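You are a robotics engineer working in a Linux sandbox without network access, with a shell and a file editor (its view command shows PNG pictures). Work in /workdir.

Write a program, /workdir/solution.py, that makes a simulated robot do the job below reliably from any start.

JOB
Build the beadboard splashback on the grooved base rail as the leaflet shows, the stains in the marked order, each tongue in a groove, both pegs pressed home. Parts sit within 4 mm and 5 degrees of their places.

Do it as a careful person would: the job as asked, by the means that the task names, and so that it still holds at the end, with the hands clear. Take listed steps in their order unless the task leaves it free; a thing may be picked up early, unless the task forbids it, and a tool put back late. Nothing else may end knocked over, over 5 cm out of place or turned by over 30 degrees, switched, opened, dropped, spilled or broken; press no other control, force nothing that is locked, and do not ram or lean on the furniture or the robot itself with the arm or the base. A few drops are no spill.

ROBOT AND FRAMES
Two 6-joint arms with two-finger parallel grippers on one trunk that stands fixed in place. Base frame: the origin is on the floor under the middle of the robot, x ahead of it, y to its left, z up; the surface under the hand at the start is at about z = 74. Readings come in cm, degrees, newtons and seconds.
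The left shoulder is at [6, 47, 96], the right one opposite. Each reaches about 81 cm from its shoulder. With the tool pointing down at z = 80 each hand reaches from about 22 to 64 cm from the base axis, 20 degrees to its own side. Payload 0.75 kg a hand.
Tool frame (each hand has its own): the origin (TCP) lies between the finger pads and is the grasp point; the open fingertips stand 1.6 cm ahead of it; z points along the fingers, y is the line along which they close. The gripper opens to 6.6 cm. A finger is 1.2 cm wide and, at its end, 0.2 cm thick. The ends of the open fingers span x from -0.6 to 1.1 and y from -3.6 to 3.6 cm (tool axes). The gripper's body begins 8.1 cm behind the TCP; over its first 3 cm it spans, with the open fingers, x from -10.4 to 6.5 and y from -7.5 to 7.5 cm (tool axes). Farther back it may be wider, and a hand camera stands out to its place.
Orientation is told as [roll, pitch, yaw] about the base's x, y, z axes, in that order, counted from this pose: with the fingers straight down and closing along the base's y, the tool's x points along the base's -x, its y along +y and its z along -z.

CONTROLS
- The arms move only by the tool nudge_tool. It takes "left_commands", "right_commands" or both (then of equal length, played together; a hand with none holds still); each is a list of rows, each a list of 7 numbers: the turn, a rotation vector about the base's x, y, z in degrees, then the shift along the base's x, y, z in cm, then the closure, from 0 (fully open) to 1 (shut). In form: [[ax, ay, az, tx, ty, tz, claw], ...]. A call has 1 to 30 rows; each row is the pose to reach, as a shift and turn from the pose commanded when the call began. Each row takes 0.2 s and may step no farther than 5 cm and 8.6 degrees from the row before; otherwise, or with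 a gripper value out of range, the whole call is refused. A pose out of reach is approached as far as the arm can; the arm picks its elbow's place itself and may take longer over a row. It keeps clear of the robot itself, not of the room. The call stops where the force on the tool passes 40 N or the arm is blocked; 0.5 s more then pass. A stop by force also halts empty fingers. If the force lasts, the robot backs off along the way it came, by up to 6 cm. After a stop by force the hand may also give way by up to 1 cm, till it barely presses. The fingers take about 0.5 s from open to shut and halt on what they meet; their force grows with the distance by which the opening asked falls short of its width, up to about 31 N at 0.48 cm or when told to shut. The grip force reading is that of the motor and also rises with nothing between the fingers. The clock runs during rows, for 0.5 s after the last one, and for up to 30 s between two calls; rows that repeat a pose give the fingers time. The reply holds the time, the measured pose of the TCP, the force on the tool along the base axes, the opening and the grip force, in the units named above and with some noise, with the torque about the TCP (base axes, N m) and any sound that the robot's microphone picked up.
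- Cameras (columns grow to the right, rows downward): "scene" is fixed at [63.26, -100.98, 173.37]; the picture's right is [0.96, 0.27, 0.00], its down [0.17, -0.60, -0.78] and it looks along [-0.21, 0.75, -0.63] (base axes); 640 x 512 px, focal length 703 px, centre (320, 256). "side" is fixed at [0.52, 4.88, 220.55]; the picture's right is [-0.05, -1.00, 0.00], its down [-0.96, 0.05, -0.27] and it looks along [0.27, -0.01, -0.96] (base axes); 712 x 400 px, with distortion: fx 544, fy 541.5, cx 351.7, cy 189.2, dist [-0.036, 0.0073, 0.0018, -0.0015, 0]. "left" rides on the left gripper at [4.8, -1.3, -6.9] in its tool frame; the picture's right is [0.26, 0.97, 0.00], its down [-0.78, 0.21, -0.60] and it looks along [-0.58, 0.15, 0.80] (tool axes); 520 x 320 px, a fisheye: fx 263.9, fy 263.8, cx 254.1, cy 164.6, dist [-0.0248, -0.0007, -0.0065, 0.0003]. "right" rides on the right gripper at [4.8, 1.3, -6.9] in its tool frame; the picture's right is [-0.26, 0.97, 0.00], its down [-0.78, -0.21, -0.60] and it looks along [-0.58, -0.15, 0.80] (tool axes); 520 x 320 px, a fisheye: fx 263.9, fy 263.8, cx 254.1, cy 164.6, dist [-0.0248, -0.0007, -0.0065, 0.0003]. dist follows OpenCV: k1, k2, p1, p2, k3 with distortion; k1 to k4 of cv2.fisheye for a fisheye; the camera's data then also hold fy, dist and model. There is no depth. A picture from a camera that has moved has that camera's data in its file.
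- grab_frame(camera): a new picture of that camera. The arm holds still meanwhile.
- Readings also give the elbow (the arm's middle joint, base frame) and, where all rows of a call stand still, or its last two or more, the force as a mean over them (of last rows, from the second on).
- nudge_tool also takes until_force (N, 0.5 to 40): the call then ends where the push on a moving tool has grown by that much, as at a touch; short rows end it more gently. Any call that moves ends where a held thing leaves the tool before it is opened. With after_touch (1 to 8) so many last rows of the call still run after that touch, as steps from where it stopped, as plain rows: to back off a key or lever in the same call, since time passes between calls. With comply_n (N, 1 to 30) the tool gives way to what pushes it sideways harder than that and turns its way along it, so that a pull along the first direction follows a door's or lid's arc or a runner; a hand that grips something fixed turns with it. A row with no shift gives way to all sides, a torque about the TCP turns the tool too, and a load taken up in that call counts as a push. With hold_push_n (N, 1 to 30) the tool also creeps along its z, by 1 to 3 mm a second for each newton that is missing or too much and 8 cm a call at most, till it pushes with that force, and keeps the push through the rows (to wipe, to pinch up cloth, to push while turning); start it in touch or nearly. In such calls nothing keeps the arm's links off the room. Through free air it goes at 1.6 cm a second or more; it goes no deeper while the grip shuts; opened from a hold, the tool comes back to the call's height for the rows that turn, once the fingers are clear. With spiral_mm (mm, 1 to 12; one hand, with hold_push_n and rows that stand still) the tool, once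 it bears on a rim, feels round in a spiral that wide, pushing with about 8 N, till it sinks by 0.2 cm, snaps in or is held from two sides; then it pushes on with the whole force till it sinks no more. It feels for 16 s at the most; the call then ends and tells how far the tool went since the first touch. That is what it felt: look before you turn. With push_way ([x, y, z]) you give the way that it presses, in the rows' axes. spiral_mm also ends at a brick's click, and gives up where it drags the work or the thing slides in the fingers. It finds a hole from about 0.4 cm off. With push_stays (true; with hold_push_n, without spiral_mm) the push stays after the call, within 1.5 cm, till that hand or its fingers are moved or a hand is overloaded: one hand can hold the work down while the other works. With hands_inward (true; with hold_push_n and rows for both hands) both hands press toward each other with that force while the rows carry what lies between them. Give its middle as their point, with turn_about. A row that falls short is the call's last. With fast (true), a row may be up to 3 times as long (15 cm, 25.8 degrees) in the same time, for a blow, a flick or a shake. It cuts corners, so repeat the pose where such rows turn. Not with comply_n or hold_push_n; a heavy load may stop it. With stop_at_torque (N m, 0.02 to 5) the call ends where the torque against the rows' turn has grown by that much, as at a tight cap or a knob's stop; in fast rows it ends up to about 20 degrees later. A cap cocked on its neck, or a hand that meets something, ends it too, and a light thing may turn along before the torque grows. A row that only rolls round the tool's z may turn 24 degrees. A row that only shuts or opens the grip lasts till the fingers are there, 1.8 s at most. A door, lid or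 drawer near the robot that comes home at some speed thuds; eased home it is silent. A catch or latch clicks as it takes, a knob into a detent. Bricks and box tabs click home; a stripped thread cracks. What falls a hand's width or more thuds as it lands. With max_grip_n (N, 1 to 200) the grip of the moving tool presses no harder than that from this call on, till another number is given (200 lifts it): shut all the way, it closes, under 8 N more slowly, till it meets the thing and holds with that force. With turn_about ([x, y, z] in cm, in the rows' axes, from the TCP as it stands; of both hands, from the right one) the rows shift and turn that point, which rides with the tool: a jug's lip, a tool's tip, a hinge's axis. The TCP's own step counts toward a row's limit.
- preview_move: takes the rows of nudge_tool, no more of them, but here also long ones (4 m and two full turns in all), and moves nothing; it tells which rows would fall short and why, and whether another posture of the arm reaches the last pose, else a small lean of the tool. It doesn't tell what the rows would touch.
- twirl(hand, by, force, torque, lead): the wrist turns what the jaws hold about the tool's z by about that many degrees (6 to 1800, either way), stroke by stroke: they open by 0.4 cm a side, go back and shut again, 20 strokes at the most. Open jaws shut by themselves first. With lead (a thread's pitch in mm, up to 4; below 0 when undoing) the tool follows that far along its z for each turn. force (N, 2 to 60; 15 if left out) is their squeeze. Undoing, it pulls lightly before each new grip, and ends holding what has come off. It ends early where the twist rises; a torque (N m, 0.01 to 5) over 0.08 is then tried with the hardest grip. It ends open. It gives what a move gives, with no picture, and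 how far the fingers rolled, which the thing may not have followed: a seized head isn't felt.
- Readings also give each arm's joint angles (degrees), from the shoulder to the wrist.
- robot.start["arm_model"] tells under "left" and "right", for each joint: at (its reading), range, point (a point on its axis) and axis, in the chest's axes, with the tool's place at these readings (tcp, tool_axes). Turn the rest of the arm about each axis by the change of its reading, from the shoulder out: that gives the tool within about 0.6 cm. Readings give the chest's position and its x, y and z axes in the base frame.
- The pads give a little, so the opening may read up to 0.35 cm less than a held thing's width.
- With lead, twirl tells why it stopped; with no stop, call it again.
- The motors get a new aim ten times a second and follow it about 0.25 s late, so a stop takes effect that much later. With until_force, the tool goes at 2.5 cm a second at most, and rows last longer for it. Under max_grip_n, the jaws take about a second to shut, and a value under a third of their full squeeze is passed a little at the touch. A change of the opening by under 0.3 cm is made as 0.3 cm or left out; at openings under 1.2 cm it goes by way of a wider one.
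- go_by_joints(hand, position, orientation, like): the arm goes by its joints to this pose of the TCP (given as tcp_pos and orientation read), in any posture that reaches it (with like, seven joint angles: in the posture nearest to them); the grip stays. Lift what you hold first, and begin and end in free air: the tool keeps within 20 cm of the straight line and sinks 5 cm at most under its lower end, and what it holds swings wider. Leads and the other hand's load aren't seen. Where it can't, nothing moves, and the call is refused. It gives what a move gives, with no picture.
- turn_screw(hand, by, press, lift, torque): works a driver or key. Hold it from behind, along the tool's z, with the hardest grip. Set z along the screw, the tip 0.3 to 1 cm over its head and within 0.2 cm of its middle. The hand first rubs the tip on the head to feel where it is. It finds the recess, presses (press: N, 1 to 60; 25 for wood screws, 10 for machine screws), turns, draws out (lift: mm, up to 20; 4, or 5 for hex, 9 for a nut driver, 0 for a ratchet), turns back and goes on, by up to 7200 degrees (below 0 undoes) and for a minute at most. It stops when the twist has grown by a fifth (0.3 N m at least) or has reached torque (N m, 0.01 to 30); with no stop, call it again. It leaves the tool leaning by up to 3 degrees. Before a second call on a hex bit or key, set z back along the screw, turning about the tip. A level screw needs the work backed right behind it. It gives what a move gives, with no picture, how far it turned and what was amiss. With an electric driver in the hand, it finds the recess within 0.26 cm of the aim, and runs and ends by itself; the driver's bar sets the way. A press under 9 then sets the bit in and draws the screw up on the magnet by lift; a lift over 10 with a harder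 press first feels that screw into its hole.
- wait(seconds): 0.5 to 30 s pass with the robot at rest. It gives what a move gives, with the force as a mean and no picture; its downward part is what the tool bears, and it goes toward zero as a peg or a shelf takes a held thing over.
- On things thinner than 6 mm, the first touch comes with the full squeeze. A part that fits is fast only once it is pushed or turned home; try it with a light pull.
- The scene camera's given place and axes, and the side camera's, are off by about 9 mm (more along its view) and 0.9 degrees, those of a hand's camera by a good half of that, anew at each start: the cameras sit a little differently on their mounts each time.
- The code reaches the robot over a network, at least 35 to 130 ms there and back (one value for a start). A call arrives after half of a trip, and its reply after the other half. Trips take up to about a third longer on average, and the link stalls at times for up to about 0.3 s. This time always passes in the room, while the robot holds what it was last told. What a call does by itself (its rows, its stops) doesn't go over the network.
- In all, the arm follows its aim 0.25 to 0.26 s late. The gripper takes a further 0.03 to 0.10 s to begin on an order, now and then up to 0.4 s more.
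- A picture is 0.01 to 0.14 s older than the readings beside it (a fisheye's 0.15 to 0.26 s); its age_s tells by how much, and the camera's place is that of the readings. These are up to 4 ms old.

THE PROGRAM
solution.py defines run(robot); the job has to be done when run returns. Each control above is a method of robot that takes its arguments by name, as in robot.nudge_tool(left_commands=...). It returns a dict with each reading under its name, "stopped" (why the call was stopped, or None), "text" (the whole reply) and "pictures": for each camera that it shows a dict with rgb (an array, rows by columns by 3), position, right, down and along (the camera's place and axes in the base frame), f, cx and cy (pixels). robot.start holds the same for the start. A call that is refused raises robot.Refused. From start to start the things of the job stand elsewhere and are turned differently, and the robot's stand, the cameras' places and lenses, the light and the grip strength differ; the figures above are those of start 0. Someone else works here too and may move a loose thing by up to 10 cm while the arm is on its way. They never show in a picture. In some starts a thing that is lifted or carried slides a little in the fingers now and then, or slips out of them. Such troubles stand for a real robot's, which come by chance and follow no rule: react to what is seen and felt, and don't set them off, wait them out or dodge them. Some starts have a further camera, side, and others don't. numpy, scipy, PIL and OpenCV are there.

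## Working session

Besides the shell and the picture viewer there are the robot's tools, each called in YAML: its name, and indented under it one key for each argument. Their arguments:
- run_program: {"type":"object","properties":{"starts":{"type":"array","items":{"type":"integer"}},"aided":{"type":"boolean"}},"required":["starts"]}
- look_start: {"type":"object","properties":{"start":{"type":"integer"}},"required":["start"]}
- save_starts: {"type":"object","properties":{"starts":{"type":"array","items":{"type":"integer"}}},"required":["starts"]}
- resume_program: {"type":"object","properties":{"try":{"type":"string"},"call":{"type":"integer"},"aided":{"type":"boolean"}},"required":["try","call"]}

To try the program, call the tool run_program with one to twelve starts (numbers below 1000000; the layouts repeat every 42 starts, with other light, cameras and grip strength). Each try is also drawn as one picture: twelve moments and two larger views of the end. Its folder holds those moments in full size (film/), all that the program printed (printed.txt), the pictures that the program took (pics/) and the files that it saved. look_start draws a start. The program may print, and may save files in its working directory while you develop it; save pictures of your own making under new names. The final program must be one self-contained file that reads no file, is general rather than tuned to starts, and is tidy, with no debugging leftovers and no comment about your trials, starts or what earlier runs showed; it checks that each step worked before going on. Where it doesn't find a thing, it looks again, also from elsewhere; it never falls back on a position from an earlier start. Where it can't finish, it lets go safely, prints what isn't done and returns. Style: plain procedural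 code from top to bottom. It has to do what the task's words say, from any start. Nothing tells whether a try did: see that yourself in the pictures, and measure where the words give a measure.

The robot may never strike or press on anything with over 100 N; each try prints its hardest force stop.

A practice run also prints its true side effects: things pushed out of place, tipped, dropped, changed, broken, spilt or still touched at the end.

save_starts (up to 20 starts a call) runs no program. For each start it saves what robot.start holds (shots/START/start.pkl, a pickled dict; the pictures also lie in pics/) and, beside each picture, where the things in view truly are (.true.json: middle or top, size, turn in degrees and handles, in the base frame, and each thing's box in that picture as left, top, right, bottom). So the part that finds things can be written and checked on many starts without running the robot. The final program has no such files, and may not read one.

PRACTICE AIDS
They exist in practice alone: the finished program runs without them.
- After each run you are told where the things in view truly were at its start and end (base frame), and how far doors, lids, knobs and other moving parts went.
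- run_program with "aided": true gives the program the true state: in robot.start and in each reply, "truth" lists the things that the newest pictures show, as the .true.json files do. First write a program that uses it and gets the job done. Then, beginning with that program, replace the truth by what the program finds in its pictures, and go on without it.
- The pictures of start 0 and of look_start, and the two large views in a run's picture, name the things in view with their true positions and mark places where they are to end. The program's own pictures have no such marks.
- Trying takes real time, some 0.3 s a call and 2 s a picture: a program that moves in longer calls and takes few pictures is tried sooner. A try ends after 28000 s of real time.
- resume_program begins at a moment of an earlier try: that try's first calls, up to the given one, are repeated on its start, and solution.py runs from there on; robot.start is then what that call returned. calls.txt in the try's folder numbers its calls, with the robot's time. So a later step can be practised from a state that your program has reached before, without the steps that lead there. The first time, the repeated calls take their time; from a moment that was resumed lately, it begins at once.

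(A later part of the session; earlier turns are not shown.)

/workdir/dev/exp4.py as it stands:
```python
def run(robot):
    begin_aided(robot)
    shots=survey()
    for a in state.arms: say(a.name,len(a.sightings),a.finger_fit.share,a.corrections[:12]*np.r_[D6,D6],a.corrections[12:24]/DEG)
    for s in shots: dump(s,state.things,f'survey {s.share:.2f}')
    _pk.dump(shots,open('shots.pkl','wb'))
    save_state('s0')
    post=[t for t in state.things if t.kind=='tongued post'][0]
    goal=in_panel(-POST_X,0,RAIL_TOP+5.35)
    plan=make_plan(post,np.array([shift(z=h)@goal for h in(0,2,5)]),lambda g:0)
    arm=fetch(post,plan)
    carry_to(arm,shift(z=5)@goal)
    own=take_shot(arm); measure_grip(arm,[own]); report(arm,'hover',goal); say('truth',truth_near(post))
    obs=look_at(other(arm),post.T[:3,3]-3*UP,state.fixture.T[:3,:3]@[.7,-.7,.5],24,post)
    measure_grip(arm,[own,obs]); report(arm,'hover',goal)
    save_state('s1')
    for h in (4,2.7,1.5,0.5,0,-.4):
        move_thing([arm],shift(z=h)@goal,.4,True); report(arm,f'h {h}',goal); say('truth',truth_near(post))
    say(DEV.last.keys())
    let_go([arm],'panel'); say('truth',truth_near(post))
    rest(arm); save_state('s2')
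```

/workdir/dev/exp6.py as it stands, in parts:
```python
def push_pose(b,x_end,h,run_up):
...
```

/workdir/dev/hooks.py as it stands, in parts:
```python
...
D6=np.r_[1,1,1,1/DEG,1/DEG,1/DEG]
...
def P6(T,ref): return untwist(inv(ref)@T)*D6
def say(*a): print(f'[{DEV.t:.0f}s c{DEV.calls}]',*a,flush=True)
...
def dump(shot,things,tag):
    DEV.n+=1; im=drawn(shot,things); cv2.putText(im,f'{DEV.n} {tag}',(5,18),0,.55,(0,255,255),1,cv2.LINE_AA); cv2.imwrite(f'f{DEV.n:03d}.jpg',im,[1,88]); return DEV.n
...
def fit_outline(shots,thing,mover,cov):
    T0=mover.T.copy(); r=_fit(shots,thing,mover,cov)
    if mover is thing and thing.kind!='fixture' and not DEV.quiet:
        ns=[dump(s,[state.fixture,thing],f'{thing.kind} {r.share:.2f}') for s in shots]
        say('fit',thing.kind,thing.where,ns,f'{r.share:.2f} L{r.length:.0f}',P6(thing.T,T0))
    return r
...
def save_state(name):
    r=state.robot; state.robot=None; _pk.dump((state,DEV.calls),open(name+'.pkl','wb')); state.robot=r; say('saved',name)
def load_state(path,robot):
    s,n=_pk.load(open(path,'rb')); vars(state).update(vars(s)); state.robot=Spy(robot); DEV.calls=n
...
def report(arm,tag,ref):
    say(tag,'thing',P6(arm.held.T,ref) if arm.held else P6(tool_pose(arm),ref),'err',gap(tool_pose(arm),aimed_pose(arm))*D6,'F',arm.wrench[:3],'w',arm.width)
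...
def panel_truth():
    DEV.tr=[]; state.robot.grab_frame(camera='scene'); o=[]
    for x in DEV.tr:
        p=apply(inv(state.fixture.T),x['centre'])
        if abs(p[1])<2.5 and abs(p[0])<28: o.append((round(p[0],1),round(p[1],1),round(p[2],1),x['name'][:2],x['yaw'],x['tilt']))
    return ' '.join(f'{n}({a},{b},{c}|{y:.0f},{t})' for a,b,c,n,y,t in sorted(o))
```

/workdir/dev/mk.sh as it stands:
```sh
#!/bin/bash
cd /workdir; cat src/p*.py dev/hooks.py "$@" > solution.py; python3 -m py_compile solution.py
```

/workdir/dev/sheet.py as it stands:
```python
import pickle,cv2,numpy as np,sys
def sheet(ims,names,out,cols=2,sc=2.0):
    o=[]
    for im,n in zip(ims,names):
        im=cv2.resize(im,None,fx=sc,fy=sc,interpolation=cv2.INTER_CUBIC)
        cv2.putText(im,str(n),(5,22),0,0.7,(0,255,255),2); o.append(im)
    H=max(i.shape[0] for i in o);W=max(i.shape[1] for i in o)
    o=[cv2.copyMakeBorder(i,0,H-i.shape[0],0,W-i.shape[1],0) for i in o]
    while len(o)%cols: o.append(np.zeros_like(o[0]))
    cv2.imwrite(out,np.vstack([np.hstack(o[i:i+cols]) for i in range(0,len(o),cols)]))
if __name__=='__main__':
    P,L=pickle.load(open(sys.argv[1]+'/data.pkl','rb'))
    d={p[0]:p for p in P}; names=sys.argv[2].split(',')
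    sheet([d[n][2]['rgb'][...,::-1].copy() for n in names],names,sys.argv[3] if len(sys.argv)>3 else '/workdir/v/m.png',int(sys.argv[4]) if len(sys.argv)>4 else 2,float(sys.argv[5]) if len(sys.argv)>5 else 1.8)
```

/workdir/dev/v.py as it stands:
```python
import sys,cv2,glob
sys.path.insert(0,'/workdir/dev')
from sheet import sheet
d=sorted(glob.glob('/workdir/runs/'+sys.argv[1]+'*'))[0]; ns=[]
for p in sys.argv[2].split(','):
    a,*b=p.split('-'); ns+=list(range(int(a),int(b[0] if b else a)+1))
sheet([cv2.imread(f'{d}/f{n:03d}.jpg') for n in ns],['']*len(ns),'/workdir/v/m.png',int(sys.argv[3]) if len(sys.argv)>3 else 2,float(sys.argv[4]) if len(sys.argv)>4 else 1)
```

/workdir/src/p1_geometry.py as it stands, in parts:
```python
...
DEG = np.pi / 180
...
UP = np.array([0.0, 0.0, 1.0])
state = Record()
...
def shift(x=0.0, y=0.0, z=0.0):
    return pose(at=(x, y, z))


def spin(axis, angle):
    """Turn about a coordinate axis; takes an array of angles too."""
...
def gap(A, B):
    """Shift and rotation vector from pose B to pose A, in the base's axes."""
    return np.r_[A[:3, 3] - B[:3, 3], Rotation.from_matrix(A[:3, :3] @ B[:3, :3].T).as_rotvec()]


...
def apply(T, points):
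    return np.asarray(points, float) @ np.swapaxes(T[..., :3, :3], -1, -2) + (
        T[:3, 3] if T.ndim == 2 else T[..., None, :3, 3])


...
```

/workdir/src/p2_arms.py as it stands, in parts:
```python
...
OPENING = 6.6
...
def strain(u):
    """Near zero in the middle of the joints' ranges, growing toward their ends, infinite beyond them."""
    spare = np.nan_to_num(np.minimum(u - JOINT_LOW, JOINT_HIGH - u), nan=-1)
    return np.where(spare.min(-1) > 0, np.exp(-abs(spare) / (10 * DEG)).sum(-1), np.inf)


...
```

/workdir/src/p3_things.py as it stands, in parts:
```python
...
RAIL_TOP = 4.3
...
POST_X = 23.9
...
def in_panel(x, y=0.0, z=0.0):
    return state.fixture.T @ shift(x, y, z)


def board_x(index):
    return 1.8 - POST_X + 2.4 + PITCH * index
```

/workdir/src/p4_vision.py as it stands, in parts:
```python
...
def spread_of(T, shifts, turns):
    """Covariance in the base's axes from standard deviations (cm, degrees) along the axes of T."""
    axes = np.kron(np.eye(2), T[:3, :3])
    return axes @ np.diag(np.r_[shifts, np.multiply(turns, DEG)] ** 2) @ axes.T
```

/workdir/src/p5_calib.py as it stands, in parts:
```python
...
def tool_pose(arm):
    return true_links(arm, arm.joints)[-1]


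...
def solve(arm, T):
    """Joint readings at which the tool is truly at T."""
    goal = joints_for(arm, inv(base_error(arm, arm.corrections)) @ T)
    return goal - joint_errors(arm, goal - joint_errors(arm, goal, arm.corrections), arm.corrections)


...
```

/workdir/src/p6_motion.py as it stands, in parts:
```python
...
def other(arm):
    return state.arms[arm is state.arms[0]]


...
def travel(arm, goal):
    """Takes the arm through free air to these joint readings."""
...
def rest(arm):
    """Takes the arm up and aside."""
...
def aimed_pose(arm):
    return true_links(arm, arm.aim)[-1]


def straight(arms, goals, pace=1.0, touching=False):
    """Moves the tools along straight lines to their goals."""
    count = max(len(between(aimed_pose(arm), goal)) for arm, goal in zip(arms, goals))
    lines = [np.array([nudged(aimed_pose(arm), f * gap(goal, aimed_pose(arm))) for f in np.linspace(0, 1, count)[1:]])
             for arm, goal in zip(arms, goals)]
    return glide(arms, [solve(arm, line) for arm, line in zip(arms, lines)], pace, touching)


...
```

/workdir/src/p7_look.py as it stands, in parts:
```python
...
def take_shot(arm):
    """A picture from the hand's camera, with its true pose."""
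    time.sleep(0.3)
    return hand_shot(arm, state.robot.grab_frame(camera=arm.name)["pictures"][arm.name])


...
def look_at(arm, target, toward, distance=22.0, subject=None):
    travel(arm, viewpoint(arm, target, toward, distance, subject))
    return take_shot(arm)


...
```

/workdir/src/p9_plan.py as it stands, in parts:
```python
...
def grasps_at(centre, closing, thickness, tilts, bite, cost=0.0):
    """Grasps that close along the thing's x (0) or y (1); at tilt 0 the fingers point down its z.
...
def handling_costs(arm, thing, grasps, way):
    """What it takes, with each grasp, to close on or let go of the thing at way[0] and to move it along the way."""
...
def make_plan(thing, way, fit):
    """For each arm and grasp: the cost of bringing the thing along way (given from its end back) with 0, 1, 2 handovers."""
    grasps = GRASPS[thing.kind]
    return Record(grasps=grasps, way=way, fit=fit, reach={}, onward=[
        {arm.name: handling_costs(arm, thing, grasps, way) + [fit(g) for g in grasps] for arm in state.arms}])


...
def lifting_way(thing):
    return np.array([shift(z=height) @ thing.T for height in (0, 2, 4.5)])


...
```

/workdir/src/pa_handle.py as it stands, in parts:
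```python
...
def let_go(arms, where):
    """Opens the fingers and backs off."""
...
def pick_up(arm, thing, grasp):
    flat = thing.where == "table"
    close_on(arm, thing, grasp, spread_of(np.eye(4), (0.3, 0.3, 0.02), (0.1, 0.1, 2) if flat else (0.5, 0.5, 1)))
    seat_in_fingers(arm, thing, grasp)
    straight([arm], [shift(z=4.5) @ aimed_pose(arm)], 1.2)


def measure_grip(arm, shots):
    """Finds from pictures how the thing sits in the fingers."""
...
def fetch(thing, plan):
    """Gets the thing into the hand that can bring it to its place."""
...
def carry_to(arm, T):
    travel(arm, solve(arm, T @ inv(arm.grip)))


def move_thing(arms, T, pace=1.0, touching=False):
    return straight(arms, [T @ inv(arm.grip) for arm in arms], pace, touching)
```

resume_program:
  try: "runs/011_start0"
  call: 115
  aided: true

```text
start 0: the program ran to its end; ended at 626 s after 212 calls; force stops 0; side effects: none; picture: runs/012_start0/film.png
truly, at the start (base frame, cm): bare pine board middle [46.6, 33.1, 82.5], turned -90.0 degrees; honey pine board middle [29.8, -35.5, 82.5], turned -90.0 degrees; bare pine board middle [52.2, -35.5, 82.5], turned -90.0 degrees; honey pine board middle [29.8, 35.5, 82.5], turned -90.0 degrees; walnut pine board middle [41.0, 35.5, 82.5], turned -90.0 degrees; walnut pine board middle [46.6, -37.9, 82.5], turned -90.0 degrees; honey pine board middle [35.4, -37.9, 82.5], turned -90.0 degrees; bare pine board middle [35.4, 33.1, 82.5], turned -90.0 degrees; honey pine board middle [52.2, 35.5, 82.5], turned -90.0 degrees; bare pine board middle [41.0, -35.5, 82.5], turned -90.0 degrees; tongued post middle [29.9, 18.7, 75.3], turned 170.0 degrees; grooved post middle [29.2, -17.0, 75.3], turned -4.0 degrees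; cap rail middle [37.5, -1.0, 75.1], turned -90.0 degrees; locking peg middle [45.2, 6.7, 74.8], turned -68.0 degrees; locking peg middle [43.6, -13.2, 74.8], turned 171.0 degrees; leaflet middle [74.0, -3.1, 87.3], turned -110.0 degrees
truly, at the end (base frame, cm): bare pine board middle [49.5, 9.9, 84.6], turned -90.0 degrees; honey pine board middle [49.5, -7.7, 84.6], turned -90.0 degrees; bare pine board middle [49.5, -21.3, 84.6], turned -91.0 degrees; honey pine board middle [49.5, 14.3, 84.6], turned -90.0 degrees; walnut pine board middle [49.5, 1.1, 84.6], turned -90.0 degrees; walnut pine board middle [49.5, -3.3, 84.6], turned -90.0 degrees; honey pine board middle [49.5, -16.5, 84.6], turned -90.0 degrees; bare pine board middle [49.5, 18.7, 84.6], turned -90.0 degrees; honey pine board middle [49.5, 5.5, 84.6], turned -90.0 degrees; bare pine board middle [49.5, -12.1, 84.6], turned -90.0 degrees; tongued post middle [49.5, 22.7, 83.8], turned -90.0 degrees; grooved post middle [29.2, -17.0, 75.3], turned -4.0 degrees; cap rail middle [37.5, -1.0, 75.1], turned -90.0 degrees; locking peg middle [43.6, -13.2, 74.8], turned 171.0 degrees; leaflet middle [74.0, -3.1, 87.3], turned -110.0 degrees
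0,10.6|-90,0) wa(-2.1,0.0,10.6|-90,0) wa(2.3,0.0,10.6|-90,0) ho(6.7,0.0,10.6|-91,0) ba(11.1,0.0,10.8|-91,0)
[555s c289] ,0) ho(6.7,0.0,10.6|-90,0) ba(11.1,0.0,10.6|-90,0)
[555s c289] saved b7
[564s c292] fit board rack [25] 0.88 L72 [-0.02 -0.    0.   -0.01 -0.04  0.08]
[579s c299] fit board hand [26, 27] 0.93 L150 [-0.01 -0.12  0.04 -0.04 -0.32  0.14]
[579s c299] hover thing [ 1.18 -0.06  3.03 -0.06 -0.35 -0.02] err [ 0.06  0.02 -0.02 -0.02  0.02 -0.15] F [-7.  -3.9 -1.2] w 1.09
[581s c300] h 2.3 thing [ 1.19  0.14  2.2   0.15 -0.16  0.3 ] err [ 0.12  0.03 -0.1  -0.16 -0.15  0.3 ] F [0.8 0.3 3. ] w 1.09
[583s c301] h 0.8 thing [ 1.22  0.06  0.86  0.07 -0.16  0.16] err [ 0.05 -0.    0.06 -0.16 -0.07  0.16] F [1.  1.  2.9] w 1.09
[584s c302] h 0.1 thing [ 1.25  0.09  0.19  0.17 -0.17  0.1 ] err [ 0.08 -0.03  0.08 -0.17 -0.17  0.1 ] F [1.7 1.5 2.8] w 1.09
[586s c303] x -0.4 thing [-0.05  0.09 -0.   -0.16 -0.09 -0.29] err [ 0.11 -0.34 -0.1  -0.09  0.16 -0.29] F [-10.4  -7.4  -2. ] w 1.09
[586s c304] to(-23.7,0.0,9.8|-90,0) ba(-19.7,0.0,10.6|-90,0) ho(-15.3,0.0,10.6|-90,0) ba(-10.9,0.0,10.6|-90,0) ho(-6.5,0.0,10.6|-90,0) wa(-2.1,0.0,10.6|-90,0) wa(2.3,0.0,10.6|-90,0) ho(6.7,0.0,10.6|-90,0) ba(11.1,0.0,10.6|-90,0) ho(15.5,0.0,10.6|-91,0)
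[590s c308] 0) ba(11.1,0.0,10.6|-90,0) ho(15.5,0.0,10.6|-91,0)
[590s c308] saved b8
[599s c311] fit board rack [28] 0.77 L76 [-0.04  0.02  0.   -0.04  0.    0.17]
[614s c318] fit board hand [29, 30] 0.84 L156 [ 0.01 -0.09 -0.02  0.15 -0.11 -0.03]
[614s c318] hover thing [ 1.32  0.11  3.02  0.23 -0.09  0.15] err [ 0.18 -0.11  0.04  0.02 -0.08  0.18] F [-5.2 -2.9 -0.4] w 1.09
[616s c319] h 2.3 thing [ 1.28  0.01  2.4   0.22  0.01 -0.07] err [-0.02 -0.08  0.1   0.01 -0.22 -0.07] F [ 1.5 -0.4  2.7] w 1.09
[618s c320] h 0.8 thing [ 1.21 -0.03  0.85  0.05  0.11  0.11] err [-0.04 -0.02  0.05  0.11 -0.05  0.11] F [1.7 0.8 2.6] w 1.09
[619s c321] h 0.1 thing [ 1.18 -0.    0.14 -0.05  0.11  0.01] err [0.   0.01 0.04 0.11 0.05 0.01] F [0.6 0.7 3. ] w 1.09
[621s c322] x -0.4 thing [ 0.33  0.2   0.01 -0.2  -0.21 -0.64] err [ 0.23 -0.7  -0.09 -0.21  0.2  -0.64] F [-9.8 -8.9  0.4] w 1.09
[621s c323] to(-23.7,0.0,9.8|-90,0) ba(-19.7,0.0,10.6|-90,0) ho(-15.3,0.0,10.6|-90,0) ba(-10.9,0.0,10.6|-90,0) ho(-6.6,0.0,10.6|-90,0) wa(-2.2,0.0,10.6|-90,0) wa(2.2,0.1,10.6|-90,0) ho(6.6,0.1,10.6|-90,0) ba(11.0,0.1,10.6|-90,0) ho(15.4,0.1,10.6|-90,0) ba(20.3,0.1,10.6|-91,1)
[625s c327] 0) ho(15.5,0.0,10.6|-90,0) ba(20.3,0.0,10.6|-91,0)
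[625s c327] saved b9
```

```bash
cd /workdir; cut -c1-170 runs/012_start0/printed.txt | grep -v ' h [20]' | head -70; tail -5 runs/012_start0/calls.txt
```

```text
[216s c119] fit board rack [1] 0.83 L26 [-0.02 -0.03  0.    0.1   0.02  0.07]
[236s c126] fit board hand [2, 3] 0.89 L102 [-0.01 -0.01  0.02  0.55  0.45 -0.91]
[236s c126] hover thing [ 2.02 -0.22  2.38 -0.28  1.1  -0.82] err [-0.1   0.39 -0.6   0.64  0.8   0.08] F [-10.2   7.   -2.5] w 1.09
[244s c133] ) ho(-15.3,0.0,10.6|-90,0) ba(-8.1,0.0,10.6|-89,0)
[249s c134] 0.7955671967751381 left [ 0. 30. 90.]
[267s c138] 1.25 [-0.08 -0.14  0.    0.05 -0.06  0.18] [  5.  -10.1  -6.7] ) ho(-15.3,0.0,10.6|-90,0) ba(-9.5,0.0,10.6|-90,0)
[268s c140] 0.5 [-0.11 -0.06  0.09  0.14  0.15 -0.02] [ 3.9 -9.3 -4.4]  ho(-15.3,0.0,10.6|-90,0) ba(-10.3,0.0,10.6|-90,0)
[270s c142] 0 [-0.07 -0.17  0.01  0.04  0.11 -0.11] [  4.3 -10.1  -6. ]  ho(-15.3,0.0,10.6|-90,0) ba(-10.7,0.0,10.6|-90,0)
[271s c144] -0.5 [-0.19 -0.4   0.04 -0.08 -0.06 -0.62] [  5.9 -11.4  -7.2]  ho(-15.3,0.0,10.6|-90,0) ba(-10.9,0.0,10.6|-91,0)
[281s c149]  ho(-15.3,0.0,10.6|-90,0) ba(-10.9,0.0,10.6|-90,0)
[281s c149] saved b2
[286s c151] fit board rack [5] 0.83 L71 [ 0.1  -0.    0.   -0.02  0.08 -0.14]
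[302s c158] fit board hand [6, 7] 0.98 L128 [-0.12  0.02  0.05  0.19 -0.14 -0.14]
[302s c158] hover thing [ 5.04  0.08  3.02  0.59 -0.13 -0.26] err [ 0.03 -0.17 -0.03  0.04 -0.4  -0.13] F [-9.1  9.7 -1. ] w 1.09
[311s c165] ) ba(-10.9,0.0,10.6|-90,0) ho(-1.4,0.0,10.6|-90,0)
[315s c166] 0.939334150532486 right [ 15.  30. 270.]
[322s c169] 2.5 [ 0.09 -0.17  0.07 -0.19  0.03  0.12] [-4.2 -9.7  3.6] ) ba(-10.9,0.0,10.6|-90,0) ho(-3.5,0.0,10.6|-91,0)
[325s c171] 0.5 [ 0.09 -0.14 -0.1  -0.35 -0.06  0.05] [-4.7 -8.7  5. ] ) ba(-10.9,0.0,10.6|-90,0) ho(-5.5,0.0,10.6|-91,0)
[326s c173] 0 [ 0.09 -0.11 -0.04 -0.01 -0.08 -0.13] [-5.2 -9.9  3.7] ) ba(-10.9,0.0,10.6|-90,0) ho(-6.0,0.0,10.6|-90,0)
[328s c175] -0.5 [ 0.1  -0.1  -0.07 -0.02 -0.05 -0.23] [ -5.8 -11.    4. ] ) ba(-10.9,0.0,10.6|-90,0) ho(-6.5,0.0,10.6|-91,0)
[336s c179] ) ba(-10.9,0.0,10.6|-90,0) ho(-6.5,0.0,10.6|-90,0)
[336s c179] saved b3
[342s c181] fit board rack [9] 0.62 L31 [ 0.04  0.    0.   -0.06 -0.    0.04]
[352s c186] fit board hand [10] 0.72 L25 [-0.12  0.08  0.2   0.43  1.26  0.09]
[357s c188] fit board hand [11] 0.96 L74 [ 0.06 -0.27  0.   -0.3  -1.3   0.42]
[382s c198] fit board hand [12, 13] 0.68 L118 [ 0.04 -0.2  -0.05 -0.12  1.   -0.14]
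[382s c198] hover thing [ 1.7  -0.31  2.54 -0.47  0.61 -0.56] err [-0.1  -0.14 -0.4  -0.39  0.36 -0.42] F [-1.1 -2.8  3.5] w 4.75
[391s c205] 0) ho(-6.5,0.0,10.6|-90,0) wa(-0.6,0.0,10.6|-90,0)
[398s c206] 0.7564874272600672 right [ 0. 15.  0.]
[407s c209] 0.75 [ 0.03 -0.14  0.   -0.21 -0.   -0.05] [-4.1 -9.1  4.5] 0) ho(-6.5,0.0,10.6|-90,0) wa(-0.8,0.1,10.6|-90,1)
[408s c211] 0.5 [ 0.13 -0.18 -0.03 -0.2   0.   -0.13] [-3.3 -9.3  5.1] 0) ho(-6.5,0.0,10.6|-90,0) wa(-1.0,0.3,10.6|-90,2)
[409s c213] 0 [ 0.17 -0.37  0.05 -0.19 -0.08 -0.43] [ -5.7 -11.5   5.8] 0) ho(-6.5,0.0,10.6|-90,0) wa(-1.3,0.4,10.7|-90,4)
[411s c215] -0.5 [ 0.29 -0.64  0.18 -0.12 -0.17 -1.13] [-11.  -17.4   8.5] 0) ho(-6.6,0.0,10.6|-90,0) wa(-1.5,0.6,10.7|-90,5)
[419s c219] 0) ho(-6.5,0.0,10.6|-90,0) wa(-2.1,0.0,10.6|-90,0)
[419s c219] saved b4
[430s c222] fit board rack [15] 0.98 L64 [-0.12 -0.01 -0.   -0.05 -0.03 -0.5 ]
[445s c229] fit board hand [16, 17] 0.83 L119 [ 0.25 -0.18  0.08 -0.1  -0.16 -0.95]
[445s c229] hover thing [ 1.55 -0.18  2.95  0.17 -0.28 -1.28] err [-0.04  0.21 -0.13 -0.13 -0.27 -0.35] F [-7.3 -6.3 -0.3] w 1.09
[454s c236] ,0) wa(-2.1,0.0,10.6|-90,0) wa(3.8,0.0,10.6|-90,0)
[458s c237] 0.4495481837587535 right [  0.  15. 270.]
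[470s c241] 0.75 [ 0.27 -0.14 -0.15  0.08 -0.14 -0.18] [-3.6 -8.2  4.4] ,0) wa(-2.1,0.0,10.6|-90,0) wa(3.6,0.1,10.6|-90,1)
[471s c243] 0.5 [ 0.27 -0.29 -0.09 -0.03 -0.13 -0.28] [-2.5 -8.8  4. ] ,0) wa(-2.1,0.0,10.6|-90,0) wa(3.5,0.1,10.6|-90,1)
[472s c245] 0 [ 0.35 -0.44 -0.08 -0.12 -0.12 -0.27] [-3.4 -8.9  4.1] ,0) wa(-2.1,0.0,10.6|-90,0) wa(3.1,0.2,10.6|-90,1)
[474s c247] -0.5 [ 0.35 -0.93 -0.09 -0.02 -0.12 -0.36] [-3.2 -9.1  3.9] ,0) wa(-2.1,0.0,10.6|-90,0) wa(3.1,0.2,10.6|-90,1)
[483s c251] ,0) wa(-2.1,0.0,10.6|-90,0) wa(3.1,0.0,10.6|-90,0)
[483s c251] saved b5
[493s c254] fit board rack [19] 0.92 L65 [-0.1  -0.05 -0.   -0.1   0.01 -0.56]
[508s c261] fit board hand [20, 21] 0.88 L122 [ 0.07 -0.13  0.01 -0.09 -0.55 -0.55]
[508s c261] hover thing [ 1.19 -0.12  2.93 -0.1  -0.39 -0.68] err [ 0.01  0.06 -0.08  0.16  0.01 -0.14] F [-7.6 -5.9 -0.9] w 1.09
[515s c265] x -0.4 thing [ 0.25  0.28  0.08 -0.38 -0.39 -0.6 ] err [ 0.32 -0.6  -0.02 -0.39  0.38 -0.6 ] F [-12.1 -11.4   0.2] w 1.09
[515s c266] to(-23.8,0.0,9.8|-90,0) ba(-19.8,0.1,10.6|-90,1) ho(-15.4,0.1,10.6|-90,1) ba(-11.0,0.1,10.6|-90,1) ho(-6.6,0.1,10.6|-90,1) wa(-2.2,0.1,10.6|-90,1) wa(2.7,0.2,
[520s c270] 0,0) wa(2.7,0.0,10.6|-90,0) ho(7.1,0.0,10.6|-90,0)
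[520s c270] saved b6
[529s c273] fit board rack [22] 0.80 L74 [-0.05 -0.    0.    0.   -0.05  0.21]
[544s c280] fit board hand [23, 24] 0.74 L147 [ 0.04 -0.11  0.03  0.02 -0.2  -0.3 ]
[544s c280] hover thing [ 1.09 -0.13  2.82 -0.11 -0.54 -0.25] err [-0.    0.19 -0.21 -0.34  0.13  0.06] F [-8.  -5.  -1.1] w 1.09
[551s c284] x -0.4 thing [-0.07  0.07  0.25 -0.2  -0.16 -0.3 ] err [ 0.1  -0.31  0.15 -0.16  0.2  -0.3 ] F [-11.   -9.5  -2.5] w 1.09
[551s c285] to(-23.7,0.0,9.8|-90,0) ba(-19.7,0.0,10.6|-90,0) ho(-15.3,0.0,10.6|-90,0) ba(-10.9,0.0,10.6|-90,0) ho(-6.5,0.0,10.6|-90,0) wa(-2.1,0.0,10.6|-90,0) wa(2.3,0.0,
[555s c289] ,0) ho(6.7,0.0,10.6|-90,0) ba(11.1,0.0,10.6|-90,0)
[555s c289] saved b7
[564s c292] fit board rack [25] 0.88 L72 [-0.02 -0.    0.   -0.01 -0.04  0.08]
[579s c299] fit board hand [26, 27] 0.93 L150 [-0.01 -0.12  0.04 -0.04 -0.32  0.14]
[579s c299] hover thing [ 1.18 -0.06  3.03 -0.06 -0.35 -0.02] err [ 0.06  0.02 -0.02 -0.02  0.02 -0.15] F [-7.  -3.9 -1.2] w 1.09
[586s c303] x -0.4 thing [-0.05  0.09 -0.   -0.16 -0.09 -0.29] err [ 0.11 -0.34 -0.1  -0.09  0.16 -0.29] F [-10.4  -7.4  -2. ] w 1.09
[586s c304] to(-23.7,0.0,9.8|-90,0) ba(-19.7,0.0,10.6|-90,0) ho(-15.3,0.0,10.6|-90,0) ba(-10.9,0.0,10.6|-90,0) ho(-6.5,0.0,10.6|-90,0) wa(-2.1,0.0,10.6|-90,0) wa(2.3,0.0,
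[590s c308] 0) ba(11.1,0.0,10.6|-90,0) ho(15.5,0.0,10.6|-91,0)
[590s c308] saved b8
[599s c311] fit board rack [28] 0.77 L76 [-0.04  0.02  0.   -0.04  0.    0.17]
[614s c318] fit board hand [29, 30] 0.84 L156 [ 0.01 -0.09 -0.02  0.15 -0.11 -0.03]
[614s c318] hover thing [ 1.32  0.11  3.02  0.23 -0.09  0.15] err [ 0.18 -0.11  0.04  0.02 -0.08  0.18] F [-5.2 -2.9 -0.4] w 1.09
323 621.0 s grab_frame
324 622.0 s nudge_tool
325 623.5 s nudge_tool
326 625.4 s nudge_tool
327 625.5 s grab_frame
```

View /workdir/runs/012_start0/film.png

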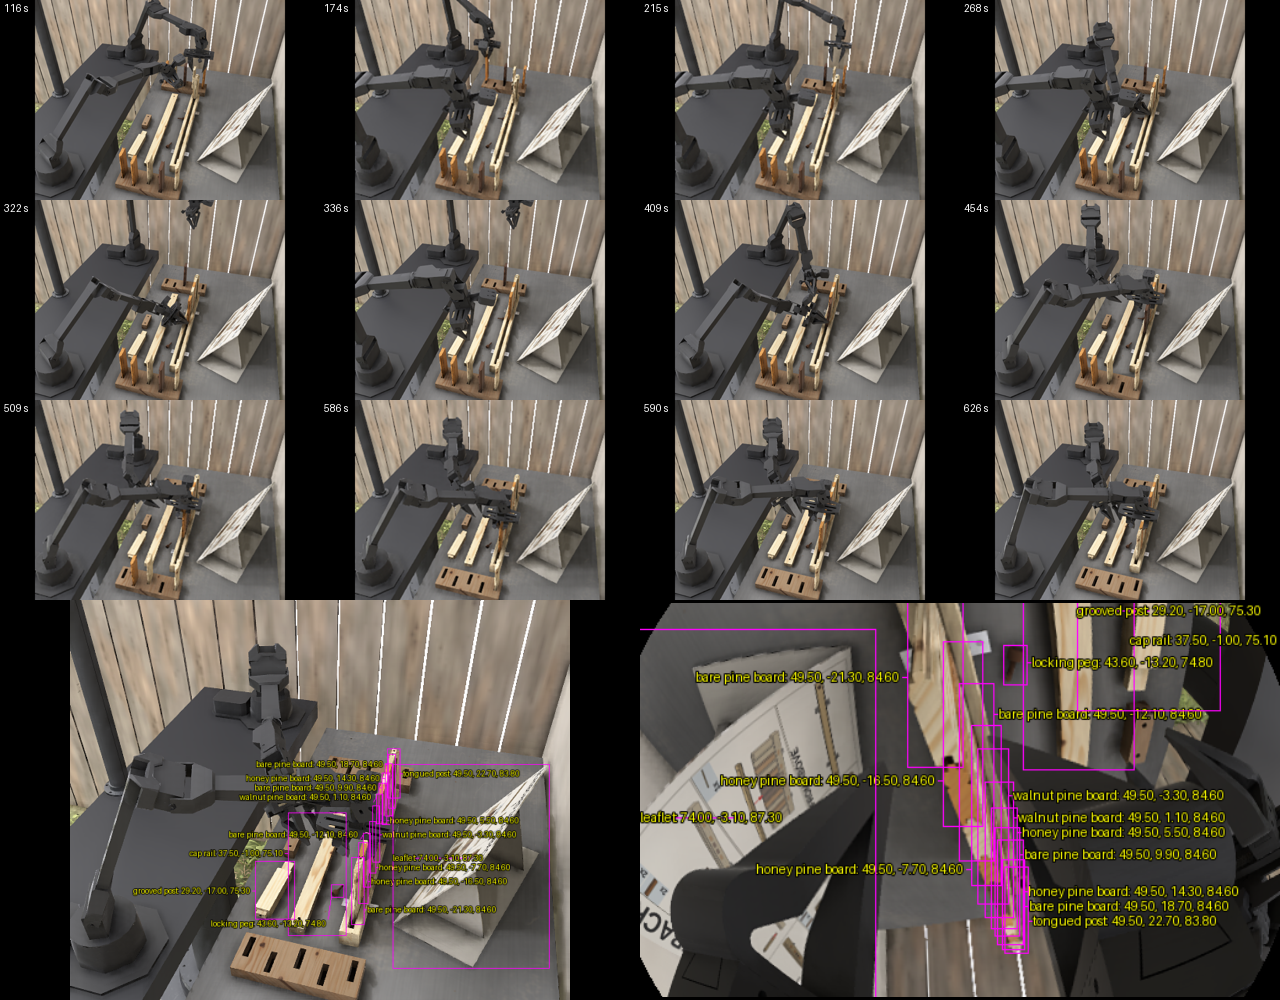

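```bash
cd /workdir; python3 - <<'EOF'
s=open('dev/exp6.py').read()
open('dev/hooks.py','a').write(s[:s.index('def run')])
EOF
cat > dev/exp7.py <<'EOF'
def run(robot):
    load_state('/workdir/runs/012_start0/b9.pkl',robot)
    L,R=state.arms; rest(R); rest(L)
    b=[t for t in state.things if t.kind=='board']; b=max(b,key=lambda t:-t.T[1,3])
    p,T=push_pose(b,board_x(9),5.8,1.8); p.opening=0
    travel(p,solve(p,shift(y=-1.8)@T))
    for x in (0,-.5):
        straight([p],[shift(y=-x)@T],.3,True); say(x,gap(tool_pose(p),aimed_pose(p))*D6,p.wrench[:3],panel_truth()[-50:])
    straight([p],[shift(y=-2)@T]); p.opening=OPENING; rest(p)
    post=[t for t in state.things if t.kind=='grooved post'][0]
    goal=in_panel(POST_X,0,RAIL_TOP+5.45)
    def W(x,h,t): return goal@shift(x,0,h-8.85)@spin(1,t*DEG)@shift(z=8.85)
    plan=make_plan(post,np.array([goal,W(0,2.2,6),W(.3,4.7,6)]),lambda g:0)
    arm=fetch(post,plan)
    carry_to(arm,W(.3,4.7,6))
    own=take_shot(arm)
    obs=look_at(other(arm),post.T[:3,3]-3*UP,state.fixture.T[:3,:3]@[-.5,-.9,.4],24,post)
    measure_grip(arm,[own,obs]); report(arm,'hover',goal)
    for w in ((0,3.9,6),(0,2.2,6),(-.1,2.1,0),(0,1,0),(0,-.4,0)):
        move_thing([arm],W(*w),.4,True); report(arm,f'{w}',goal); say(panel_truth()[-50:])
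    let_go([arm],'panel'); post.T=goal; say(panel_truth())
    rest(arm); save_state('p')
    S=[]
    for a,x in ((L,-POST_X),(R,POST_X)):
        for tw in ((0,-.3,1),(0,-1,.15),(-a.side,-.5,.2)):
            sh=look_at(a,in_panel(x,0,18.5)[:3,3],state.fixture.T[:3,:3]@tw,13,None); dump(sh,state.things,f'top {sh.share:.2f}'); S.append(sh)
        rest(a)
    cap=[t for t in state.things if t.kind=='cap'][0]
    gs=grasps_at((0,0,0),1,3.6,np.arange(-45,46,15),.7); c=handling_costs(L,cap,gs,lifting_way(cap)); say(c)
    T0=cap.T; pick_up(L,cap,gs[c.argmin()])
    move_thing([L],shift(z=25)@T0,2); move_thing([L],shift(8,0,32)@T0@spin(0,-80*DEG),2)
    for x in (23,0):
        for tw in ((0,0,-1),(.8,0,-.6)):
            try:
                sh=look_at(R,apply(cap.T,[x,0,-1]),cap.T[:3,:3]@tw,12,cap); dump(sh,[cap],'under'); S.append(sh)
            except Setback as e: say(e)
    _pk.dump((S,cap.T),open('shots.pkl','wb'))
EOF
dev/mk.sh dev/exp7.py
```

```text
(no output)
```

resume_program:
  try: "runs/012_start0"
  call: 327
  aided: true

```text
start 0: the program crashed; ended at 792 s after 64 calls; force stops 0; side effects: bead cap is still touched; picture: runs/013_start0/film.png
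truly, at the start (base frame, cm): bare pine board middle [46.6, 33.1, 82.5], turned -90.0 degrees; honey pine board middle [29.8, -35.5, 82.5], turned -90.0 degrees; bare pine board middle [52.2, -35.5, 82.5], turned -90.0 degrees; honey pine board middle [29.8, 35.5, 82.5], turned -90.0 degrees; walnut pine board middle [41.0, 35.5, 82.5], turned -90.0 degrees; walnut pine board middle [46.6, -37.9, 82.5], turned -90.0 degrees; honey pine board middle [35.4, -37.9, 82.5], turned -90.0 degrees; bare pine board middle [35.4, 33.1, 82.5], turned -90.0 degrees; honey pine board middle [52.2, 35.5, 82.5], turned -90.0 degrees; bare pine board middle [41.0, -35.5, 82.5], turned -90.0 degrees; tongued post middle [29.9, 18.7, 75.3], turned 170.0 degrees; grooved post middle [29.2, -17.0, 75.3], turned -4.0 degrees; cap rail middle [37.5, -1.0, 75.1], turned -90.0 degrees; locking peg middle [45.2, 6.7, 74.8], turned -68.0 degrees; locking peg middle [43.6, -13.2, 74.8], turned 171.0 degrees; leaflet middle [74.0, -3.1, 87.3], turned -110.0 degrees
truly, at the end (base frame, cm): bare pine board middle [49.5, 9.9, 84.6], turned -90.0 degrees; honey pine board middle [49.5, -7.7, 84.6], turned -90.0 degrees; bare pine board middle [49.5, -20.9, 84.6], turned -90.0 degrees; honey pine board middle [49.5, 14.3, 84.6], turned -90.0 degrees; walnut pine board middle [49.5, 1.1, 84.6], turned -90.0 degrees; walnut pine board middle [49.5, -3.3, 84.6], turned -90.0 degrees; honey pine board middle [49.5, -16.5, 84.6], turned -90.0 degrees; bare pine board middle [49.5, 18.7, 84.6], turned -90.0 degrees; honey pine board middle [49.5, 5.5, 84.6], turned -90.0 degrees; bare pine board middle [49.5, -12.1, 84.6], turned -90.0 degrees; tongued post middle [49.5, 22.7, 83.8], turned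 -90.0 degrees; grooved post middle [49.5, -24.9, 83.8], turned -90.0 degrees; cap rail middle [37.2, -1.1, 79.7], turned -90.0 degrees; locking peg middle [45.2, 6.7, 74.8], turned -68.0 degrees; locking peg middle [43.6, -13.2, 74.8], turned 171.0 degrees; leaflet middle [74.0, -3.1, 87.3], turned -110.0 degrees
14s c356] fit grooved post hand [4, 5] 0.84 L119 [ 0.18  0.02 -0.31  0.31  1.07 -0.09]
[714s c356] hover thing [ 1.37 -0.24  4.06 -0.11  6.93 -0.41] err [-0.21  0.02 -0.26 -0.13  0.43 -0.28] F [ 0.3 -1.3  1.2] w 2.54
[716s c357] (0, 3.9, 6) thing [ 0.93 -0.07  3.94  0.11  6.21 -0.19] err [-0.09 -0.03  0.08  0.21 -0.1  -0.2 ] F [-6.9 -3.2 -1. ] w 2.54
[716s c358] ) ba(19.9,0.0,10.6|-90,0) gr(24.8,-0.1,13.7|-90,6)
[718s c359] (0, 2.2, 6) thing [ 0.88 -0.02  2.29  0.12  6.2  -0.06] err [-0.04  0.03  0.14  0.2  -0.11 -0.07] F [2.  0.2 1.8] w 2.54
[718s c360] ) ba(19.9,0.0,10.6|-90,0) gr(24.8,-0.1,12.1|-90,6)
[721s c361] (-0.1, 2.1, 0) thing [ 0.23  0.04  2.2   0.03  0.13 -0.43] err [ 0.03 -0.35  0.1   0.13 -0.03 -0.43] F [-8.3 -5.3 -1.4] w 2.54
[721s c362] ) ba(19.8,0.0,10.6|-90,0) gr(24.1,-0.1,12.0|-90,1)
[722s c363] (0, 1, 0) thing [ 0.11  0.1   1.14  0.23  0.01 -0.03] err [ 0.07 -0.11  0.14  0.01 -0.23 -0.03] F [ 0.7 -0.1  3. ] w 2.54
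[722s c364] 0) ba(19.9,0.0,10.6|-90,0) gr(23.9,0.0,11.0|-90,1)
[724s c365] (0, -0.4, 0) thing [ 0.14  0.11 -0.04  0.34  0.1  -0.2 ] err [ 0.07 -0.15  0.36  0.1  -0.34 -0.2 ] F [1.3 0.4 5.4] w 2.54
[724s c366] ,0) ba(19.9,0.0,10.6|-90,0) gr(23.9,0.0,9.8|-90,1)
[728s c369] to(-23.7,0.0,9.8|-90,0) ba(-19.7,0.0,10.6|-90,0) ho(-15.3,0.0,10.6|-90,0) ba(-10.9,0.0,10.6|-90,0) ho(-6.5,0.0,10.6|-90,0) wa(-2.1,0.0,10.6|-90,0) wa(2.3,0.0,10.6|-90,0) ho(6.7,0.0,10.6|-90,0) ba(11.1,0.0,10.6|-90,0) ho(15.5,0.0,10.6|-90,0) ba(19.9,0.0,10.6|-90,0) gr(23.9,0.0,9.8|-90,0)
[733s c370] saved p
[780s c386] [ inf  inf 1.32 1.33 0.9  0.93 0.82 0.89  inf  inf  inf  inf  inf  inf]
[786s c388] fit cap table [12] 0.92 L110 [-0.02 -0.03  0.    0.   -0.02 -0.  ]
Traceback (most recent call last):
  File "solution.py", line 1274, in run
    move_thing([L],shift(z=25)@T0,2); move_thing([L],shift(8,0,32)@T0@spin(0,-80*DEG),2)
    ~~~~~~~~~~^^^^^^^^^^^^^^^^^^^^^^
  File "solution.py", line 1152, in move_thing
    return straight(arms, [T @ inv(arm.grip) for arm in arms], pace, touching)
  File "solution.py", line 801, in straight
    return glide(arms, [solve(arm, line) for arm, line in zip(arms, lines)], pace, touching)
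  File "solution.py", line 753, in glide
    raise Setback("a pose is out of reach")
<run_path>.Setback: a pose is out of reach
```

```bash
cd /workdir; cat > dev/exp8.py <<'EOF'
def run(robot):
    load_state('/workdir/runs/013_start0/p.pkl',robot)
    L,R=state.arms; S=[]
    cap=[t for t in state.things if t.kind=='cap'][0]
    gs=grasps_at((0,0,0),1,3.6,[30],.7); c=handling_costs(L,cap,gs,lifting_way(cap)); say(c)
    gs=grasps_at((0,0,0),1,3.6,np.arange(-45,46,15),.7); c=handling_costs(L,cap,gs,lifting_way(cap))
    T0=cap.T; pick_up(L,cap,gs[c.argmin()])
    move_thing([L],shift(-6,3,24)@T0,2)
    C=[shift(x,y,z)@T0@spin(2,w*DEG)@spin(0,r*DEG) for x in(-6,0,5) for y in(5,12) for z in(28,34) for r in(-85,85,-70,70) for w in(0,-25,25)]
    u=solve(L,np.array(C)@inv(L.grip)); c=strain(u); k=c.argmin(); say(c[k],P6(C[k],T0))
    carry_to(L,C[k])
    for x in (23,12):
        for tw in ((0,0,-1),(.8,0,-.6)):
            try:
                sh=look_at(R,apply(cap.T,[x,0,-1]),cap.T[:3,:3]@tw,11,cap); dump(sh,[cap],'under'); S.append(sh)
            except Setback as e: say(e)
    _pk.dump((S,cap.T),open('shots.pkl','wb'))
EOF
dev/mk.sh dev/exp8.py; python3 dev/v.py 013 6-11
```

```text
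(no output)
```

View /workdir/v/m.png

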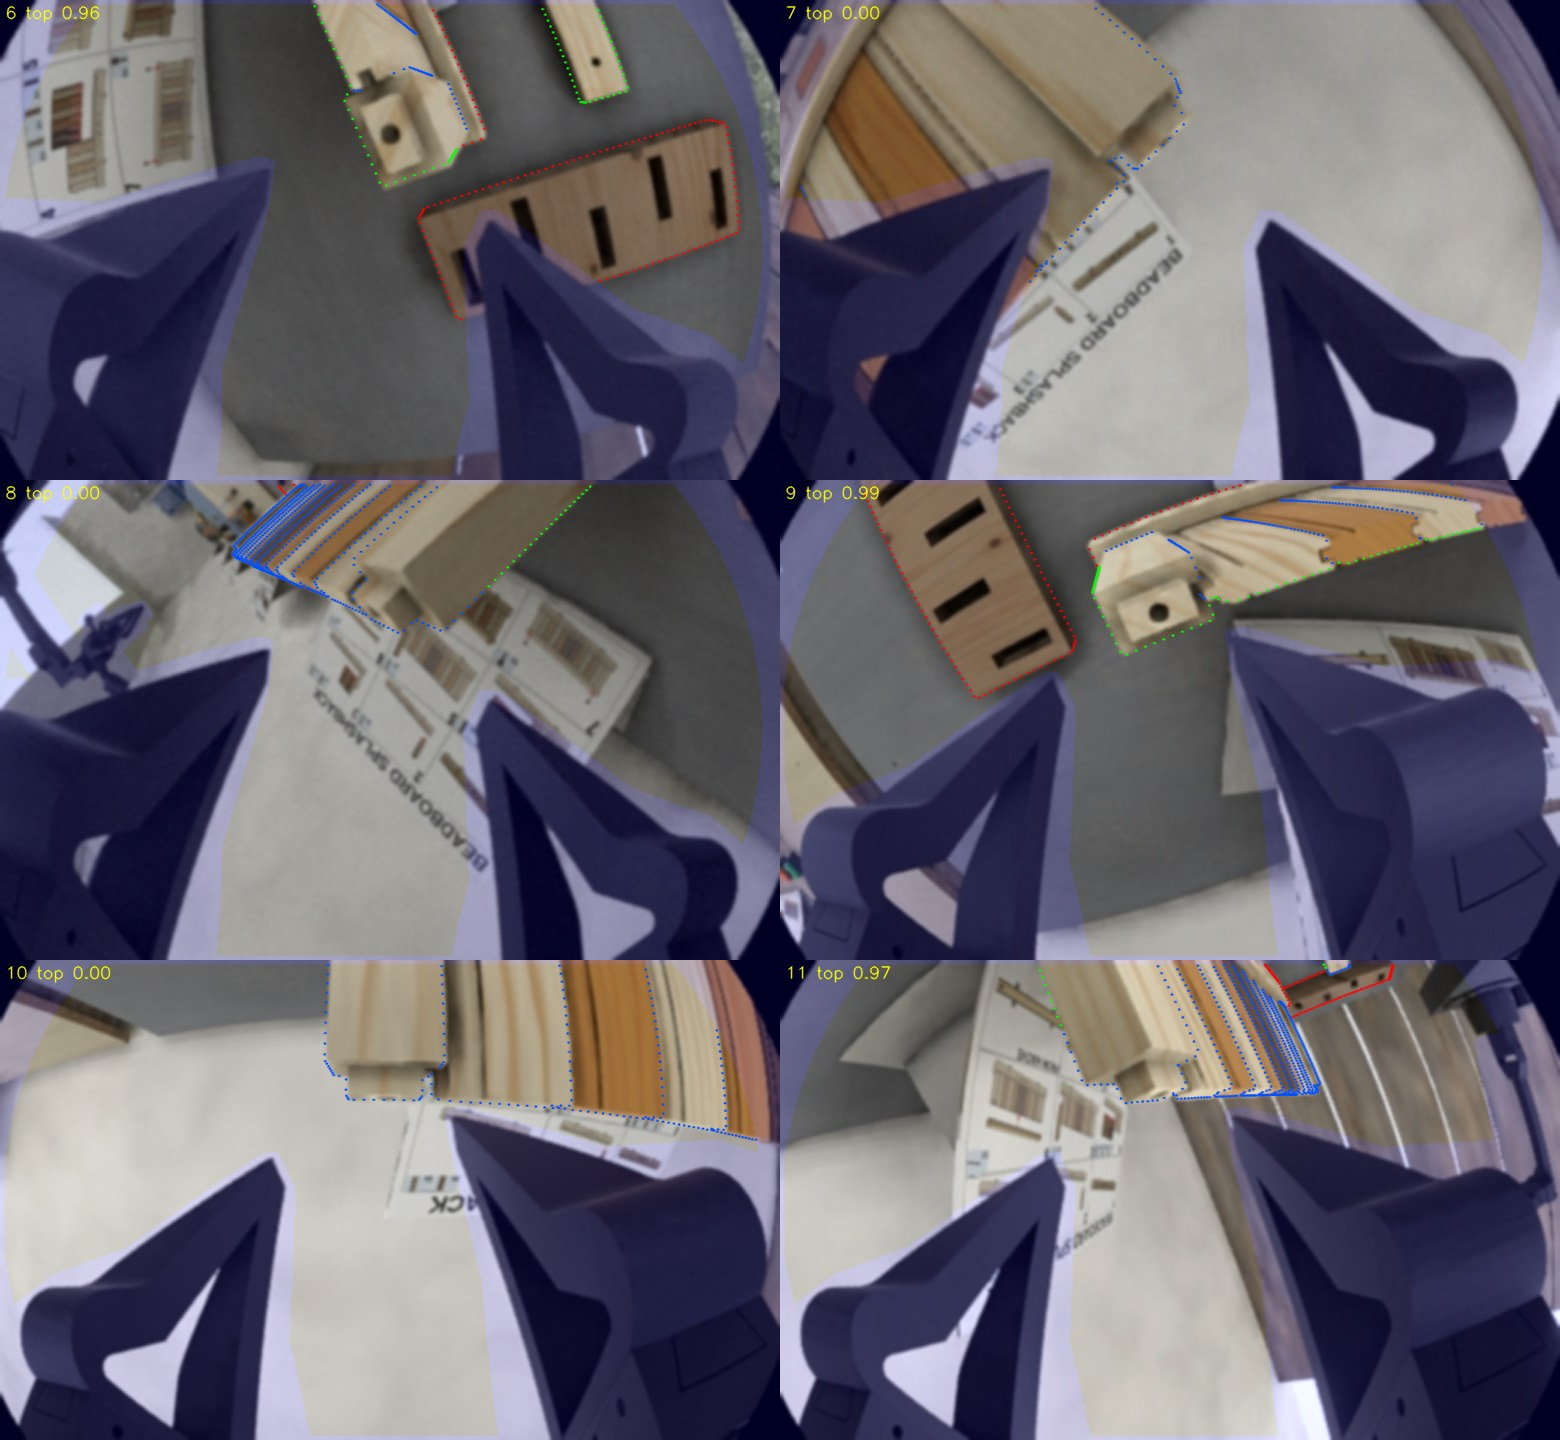

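resume_program:
  try: "runs/013_start0"
  call: 370
  aided: true

```text
start 0: the program ran to its end; ended at 751 s after 7 calls; force stops 0; side effects: bead cap is still touched; picture: runs/014_start0/film.png
truly, at the start (base frame, cm): bare pine board middle [46.6, 33.1, 82.5], turned -90.0 degrees; honey pine board middle [29.8, -35.5, 82.5], turned -90.0 degrees; bare pine board middle [52.2, -35.5, 82.5], turned -90.0 degrees; honey pine board middle [29.8, 35.5, 82.5], turned -90.0 degrees; walnut pine board middle [41.0, 35.5, 82.5], turned -90.0 degrees; walnut pine board middle [46.6, -37.9, 82.5], turned -90.0 degrees; honey pine board middle [35.4, -37.9, 82.5], turned -90.0 degrees; bare pine board middle [35.4, 33.1, 82.5], turned -90.0 degrees; honey pine board middle [52.2, 35.5, 82.5], turned -90.0 degrees; bare pine board middle [41.0, -35.5, 82.5], turned -90.0 degrees; tongued post middle [29.9, 18.7, 75.3], turned 170.0 degrees; grooved post middle [29.2, -17.0, 75.3], turned -4.0 degrees; cap rail middle [37.5, -1.0, 75.1], turned -90.0 degrees; locking peg middle [45.2, 6.7, 74.8], turned -68.0 degrees; locking peg middle [43.6, -13.2, 74.8], turned 171.0 degrees; leaflet middle [74.0, -3.1, 87.3], turned -110.0 degrees
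truly, at the end (base frame, cm): bare pine board middle [49.5, 9.9, 84.6], turned -90.0 degrees; honey pine board middle [49.5, -7.7, 84.6], turned -90.0 degrees; bare pine board middle [49.5, -20.9, 84.6], turned -90.0 degrees; honey pine board middle [49.5, 14.3, 84.6], turned -90.0 degrees; walnut pine board middle [49.5, 1.1, 84.6], turned -90.0 degrees; walnut pine board middle [49.5, -3.3, 84.6], turned -90.0 degrees; honey pine board middle [49.5, -16.5, 84.6], turned -90.0 degrees; bare pine board middle [49.5, 18.7, 84.6], turned -90.0 degrees; honey pine board middle [49.5, 5.5, 84.6], turned -90.0 degrees; bare pine board middle [49.5, -12.1, 84.6], turned -90.0 degrees; tongued post middle [49.5, 22.7, 83.8], turned -90.0 degrees; grooved post middle [49.5, -24.9, 83.8], turned -90.0 degrees; cap rail middle [42.4, 10.8, 108.9], turned -90.0 degrees; locking peg middle [45.2, 6.7, 74.8], turned -68.0 degrees; locking peg middle [43.6, -13.2, 74.8], turned 171.0 degrees; leaflet middle [74.0, -3.1, 87.3], turned -110.0 degrees
[733s c370] [inf inf]
[738s c372] fit cap table [1] 0.93 L111 [-0.04 -0.03  0.    0.   -0.02 -0.02]
[747s c376] 0.019353923609681804 [-12.   5.  34.  70.   0.   0.]
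[751s c377] the right camera finds no place to look from
[751s c377] the right camera finds no place to look from
[751s c377] the right camera finds no place to look from
[751s c377] the right camera finds no place to look from
```

```bash
cd /workdir; cat > dev/exp8.py <<'EOF'
def run(robot):
    load_state('/workdir/runs/013_start0/p.pkl',robot)
    L,R=state.arms; S=[]
    cap=[t for t in state.things if t.kind=='cap'][0]
    gs=grasps_at((0,0,0),1,3.6,np.arange(-45,46,15),.7); c=handling_costs(L,cap,gs,lifting_way(cap))
    T0=cap.T; pick_up(L,cap,gs[c.argmin()])
    move_thing([L],shift(-6,3,24)@T0,2)
    C=[shift(x,y,z)@spin(2,w*DEG)@spin(0,-r*DEG)@spin(2,f) for x in(40,46) for y in(5,12) for z in(108,114) for r in(85,70) for w in(0,-25,25) for f in (0,np.pi)]
    u=solve(L,np.array(C)@inv(L.grip)); c=strain(u); k=c.argmin(); say(c[k],P6(C[k],np.eye(4)))
    carry_to(L,C[k])
    sg=-np.sign(cap.T[0,0])
    for x in (23,12):
        for tw in ((0,0,-1),(.8*sg,0,-.6),(-.8*sg,0,-.6)):
            for s2 in (sg,-sg):
              try:
                sh=look_at(R,apply(cap.T,[x*s2,0,-1]),cap.T[:3,:3]@np.multiply(tw,(s2*sg,1,1)),11,cap); fit_outline([sh],cap,cap,spread_of(cap.T,(.2,.2,.2),(1,1,1))); S.append((sh,cap.T)); break
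              except Setback as e: say(e)
    _pk.dump((S,cap.T),open('shots.pkl','wb'))
EOF
dev/mk.sh dev/exp8.py
```

```text
(no output)
```

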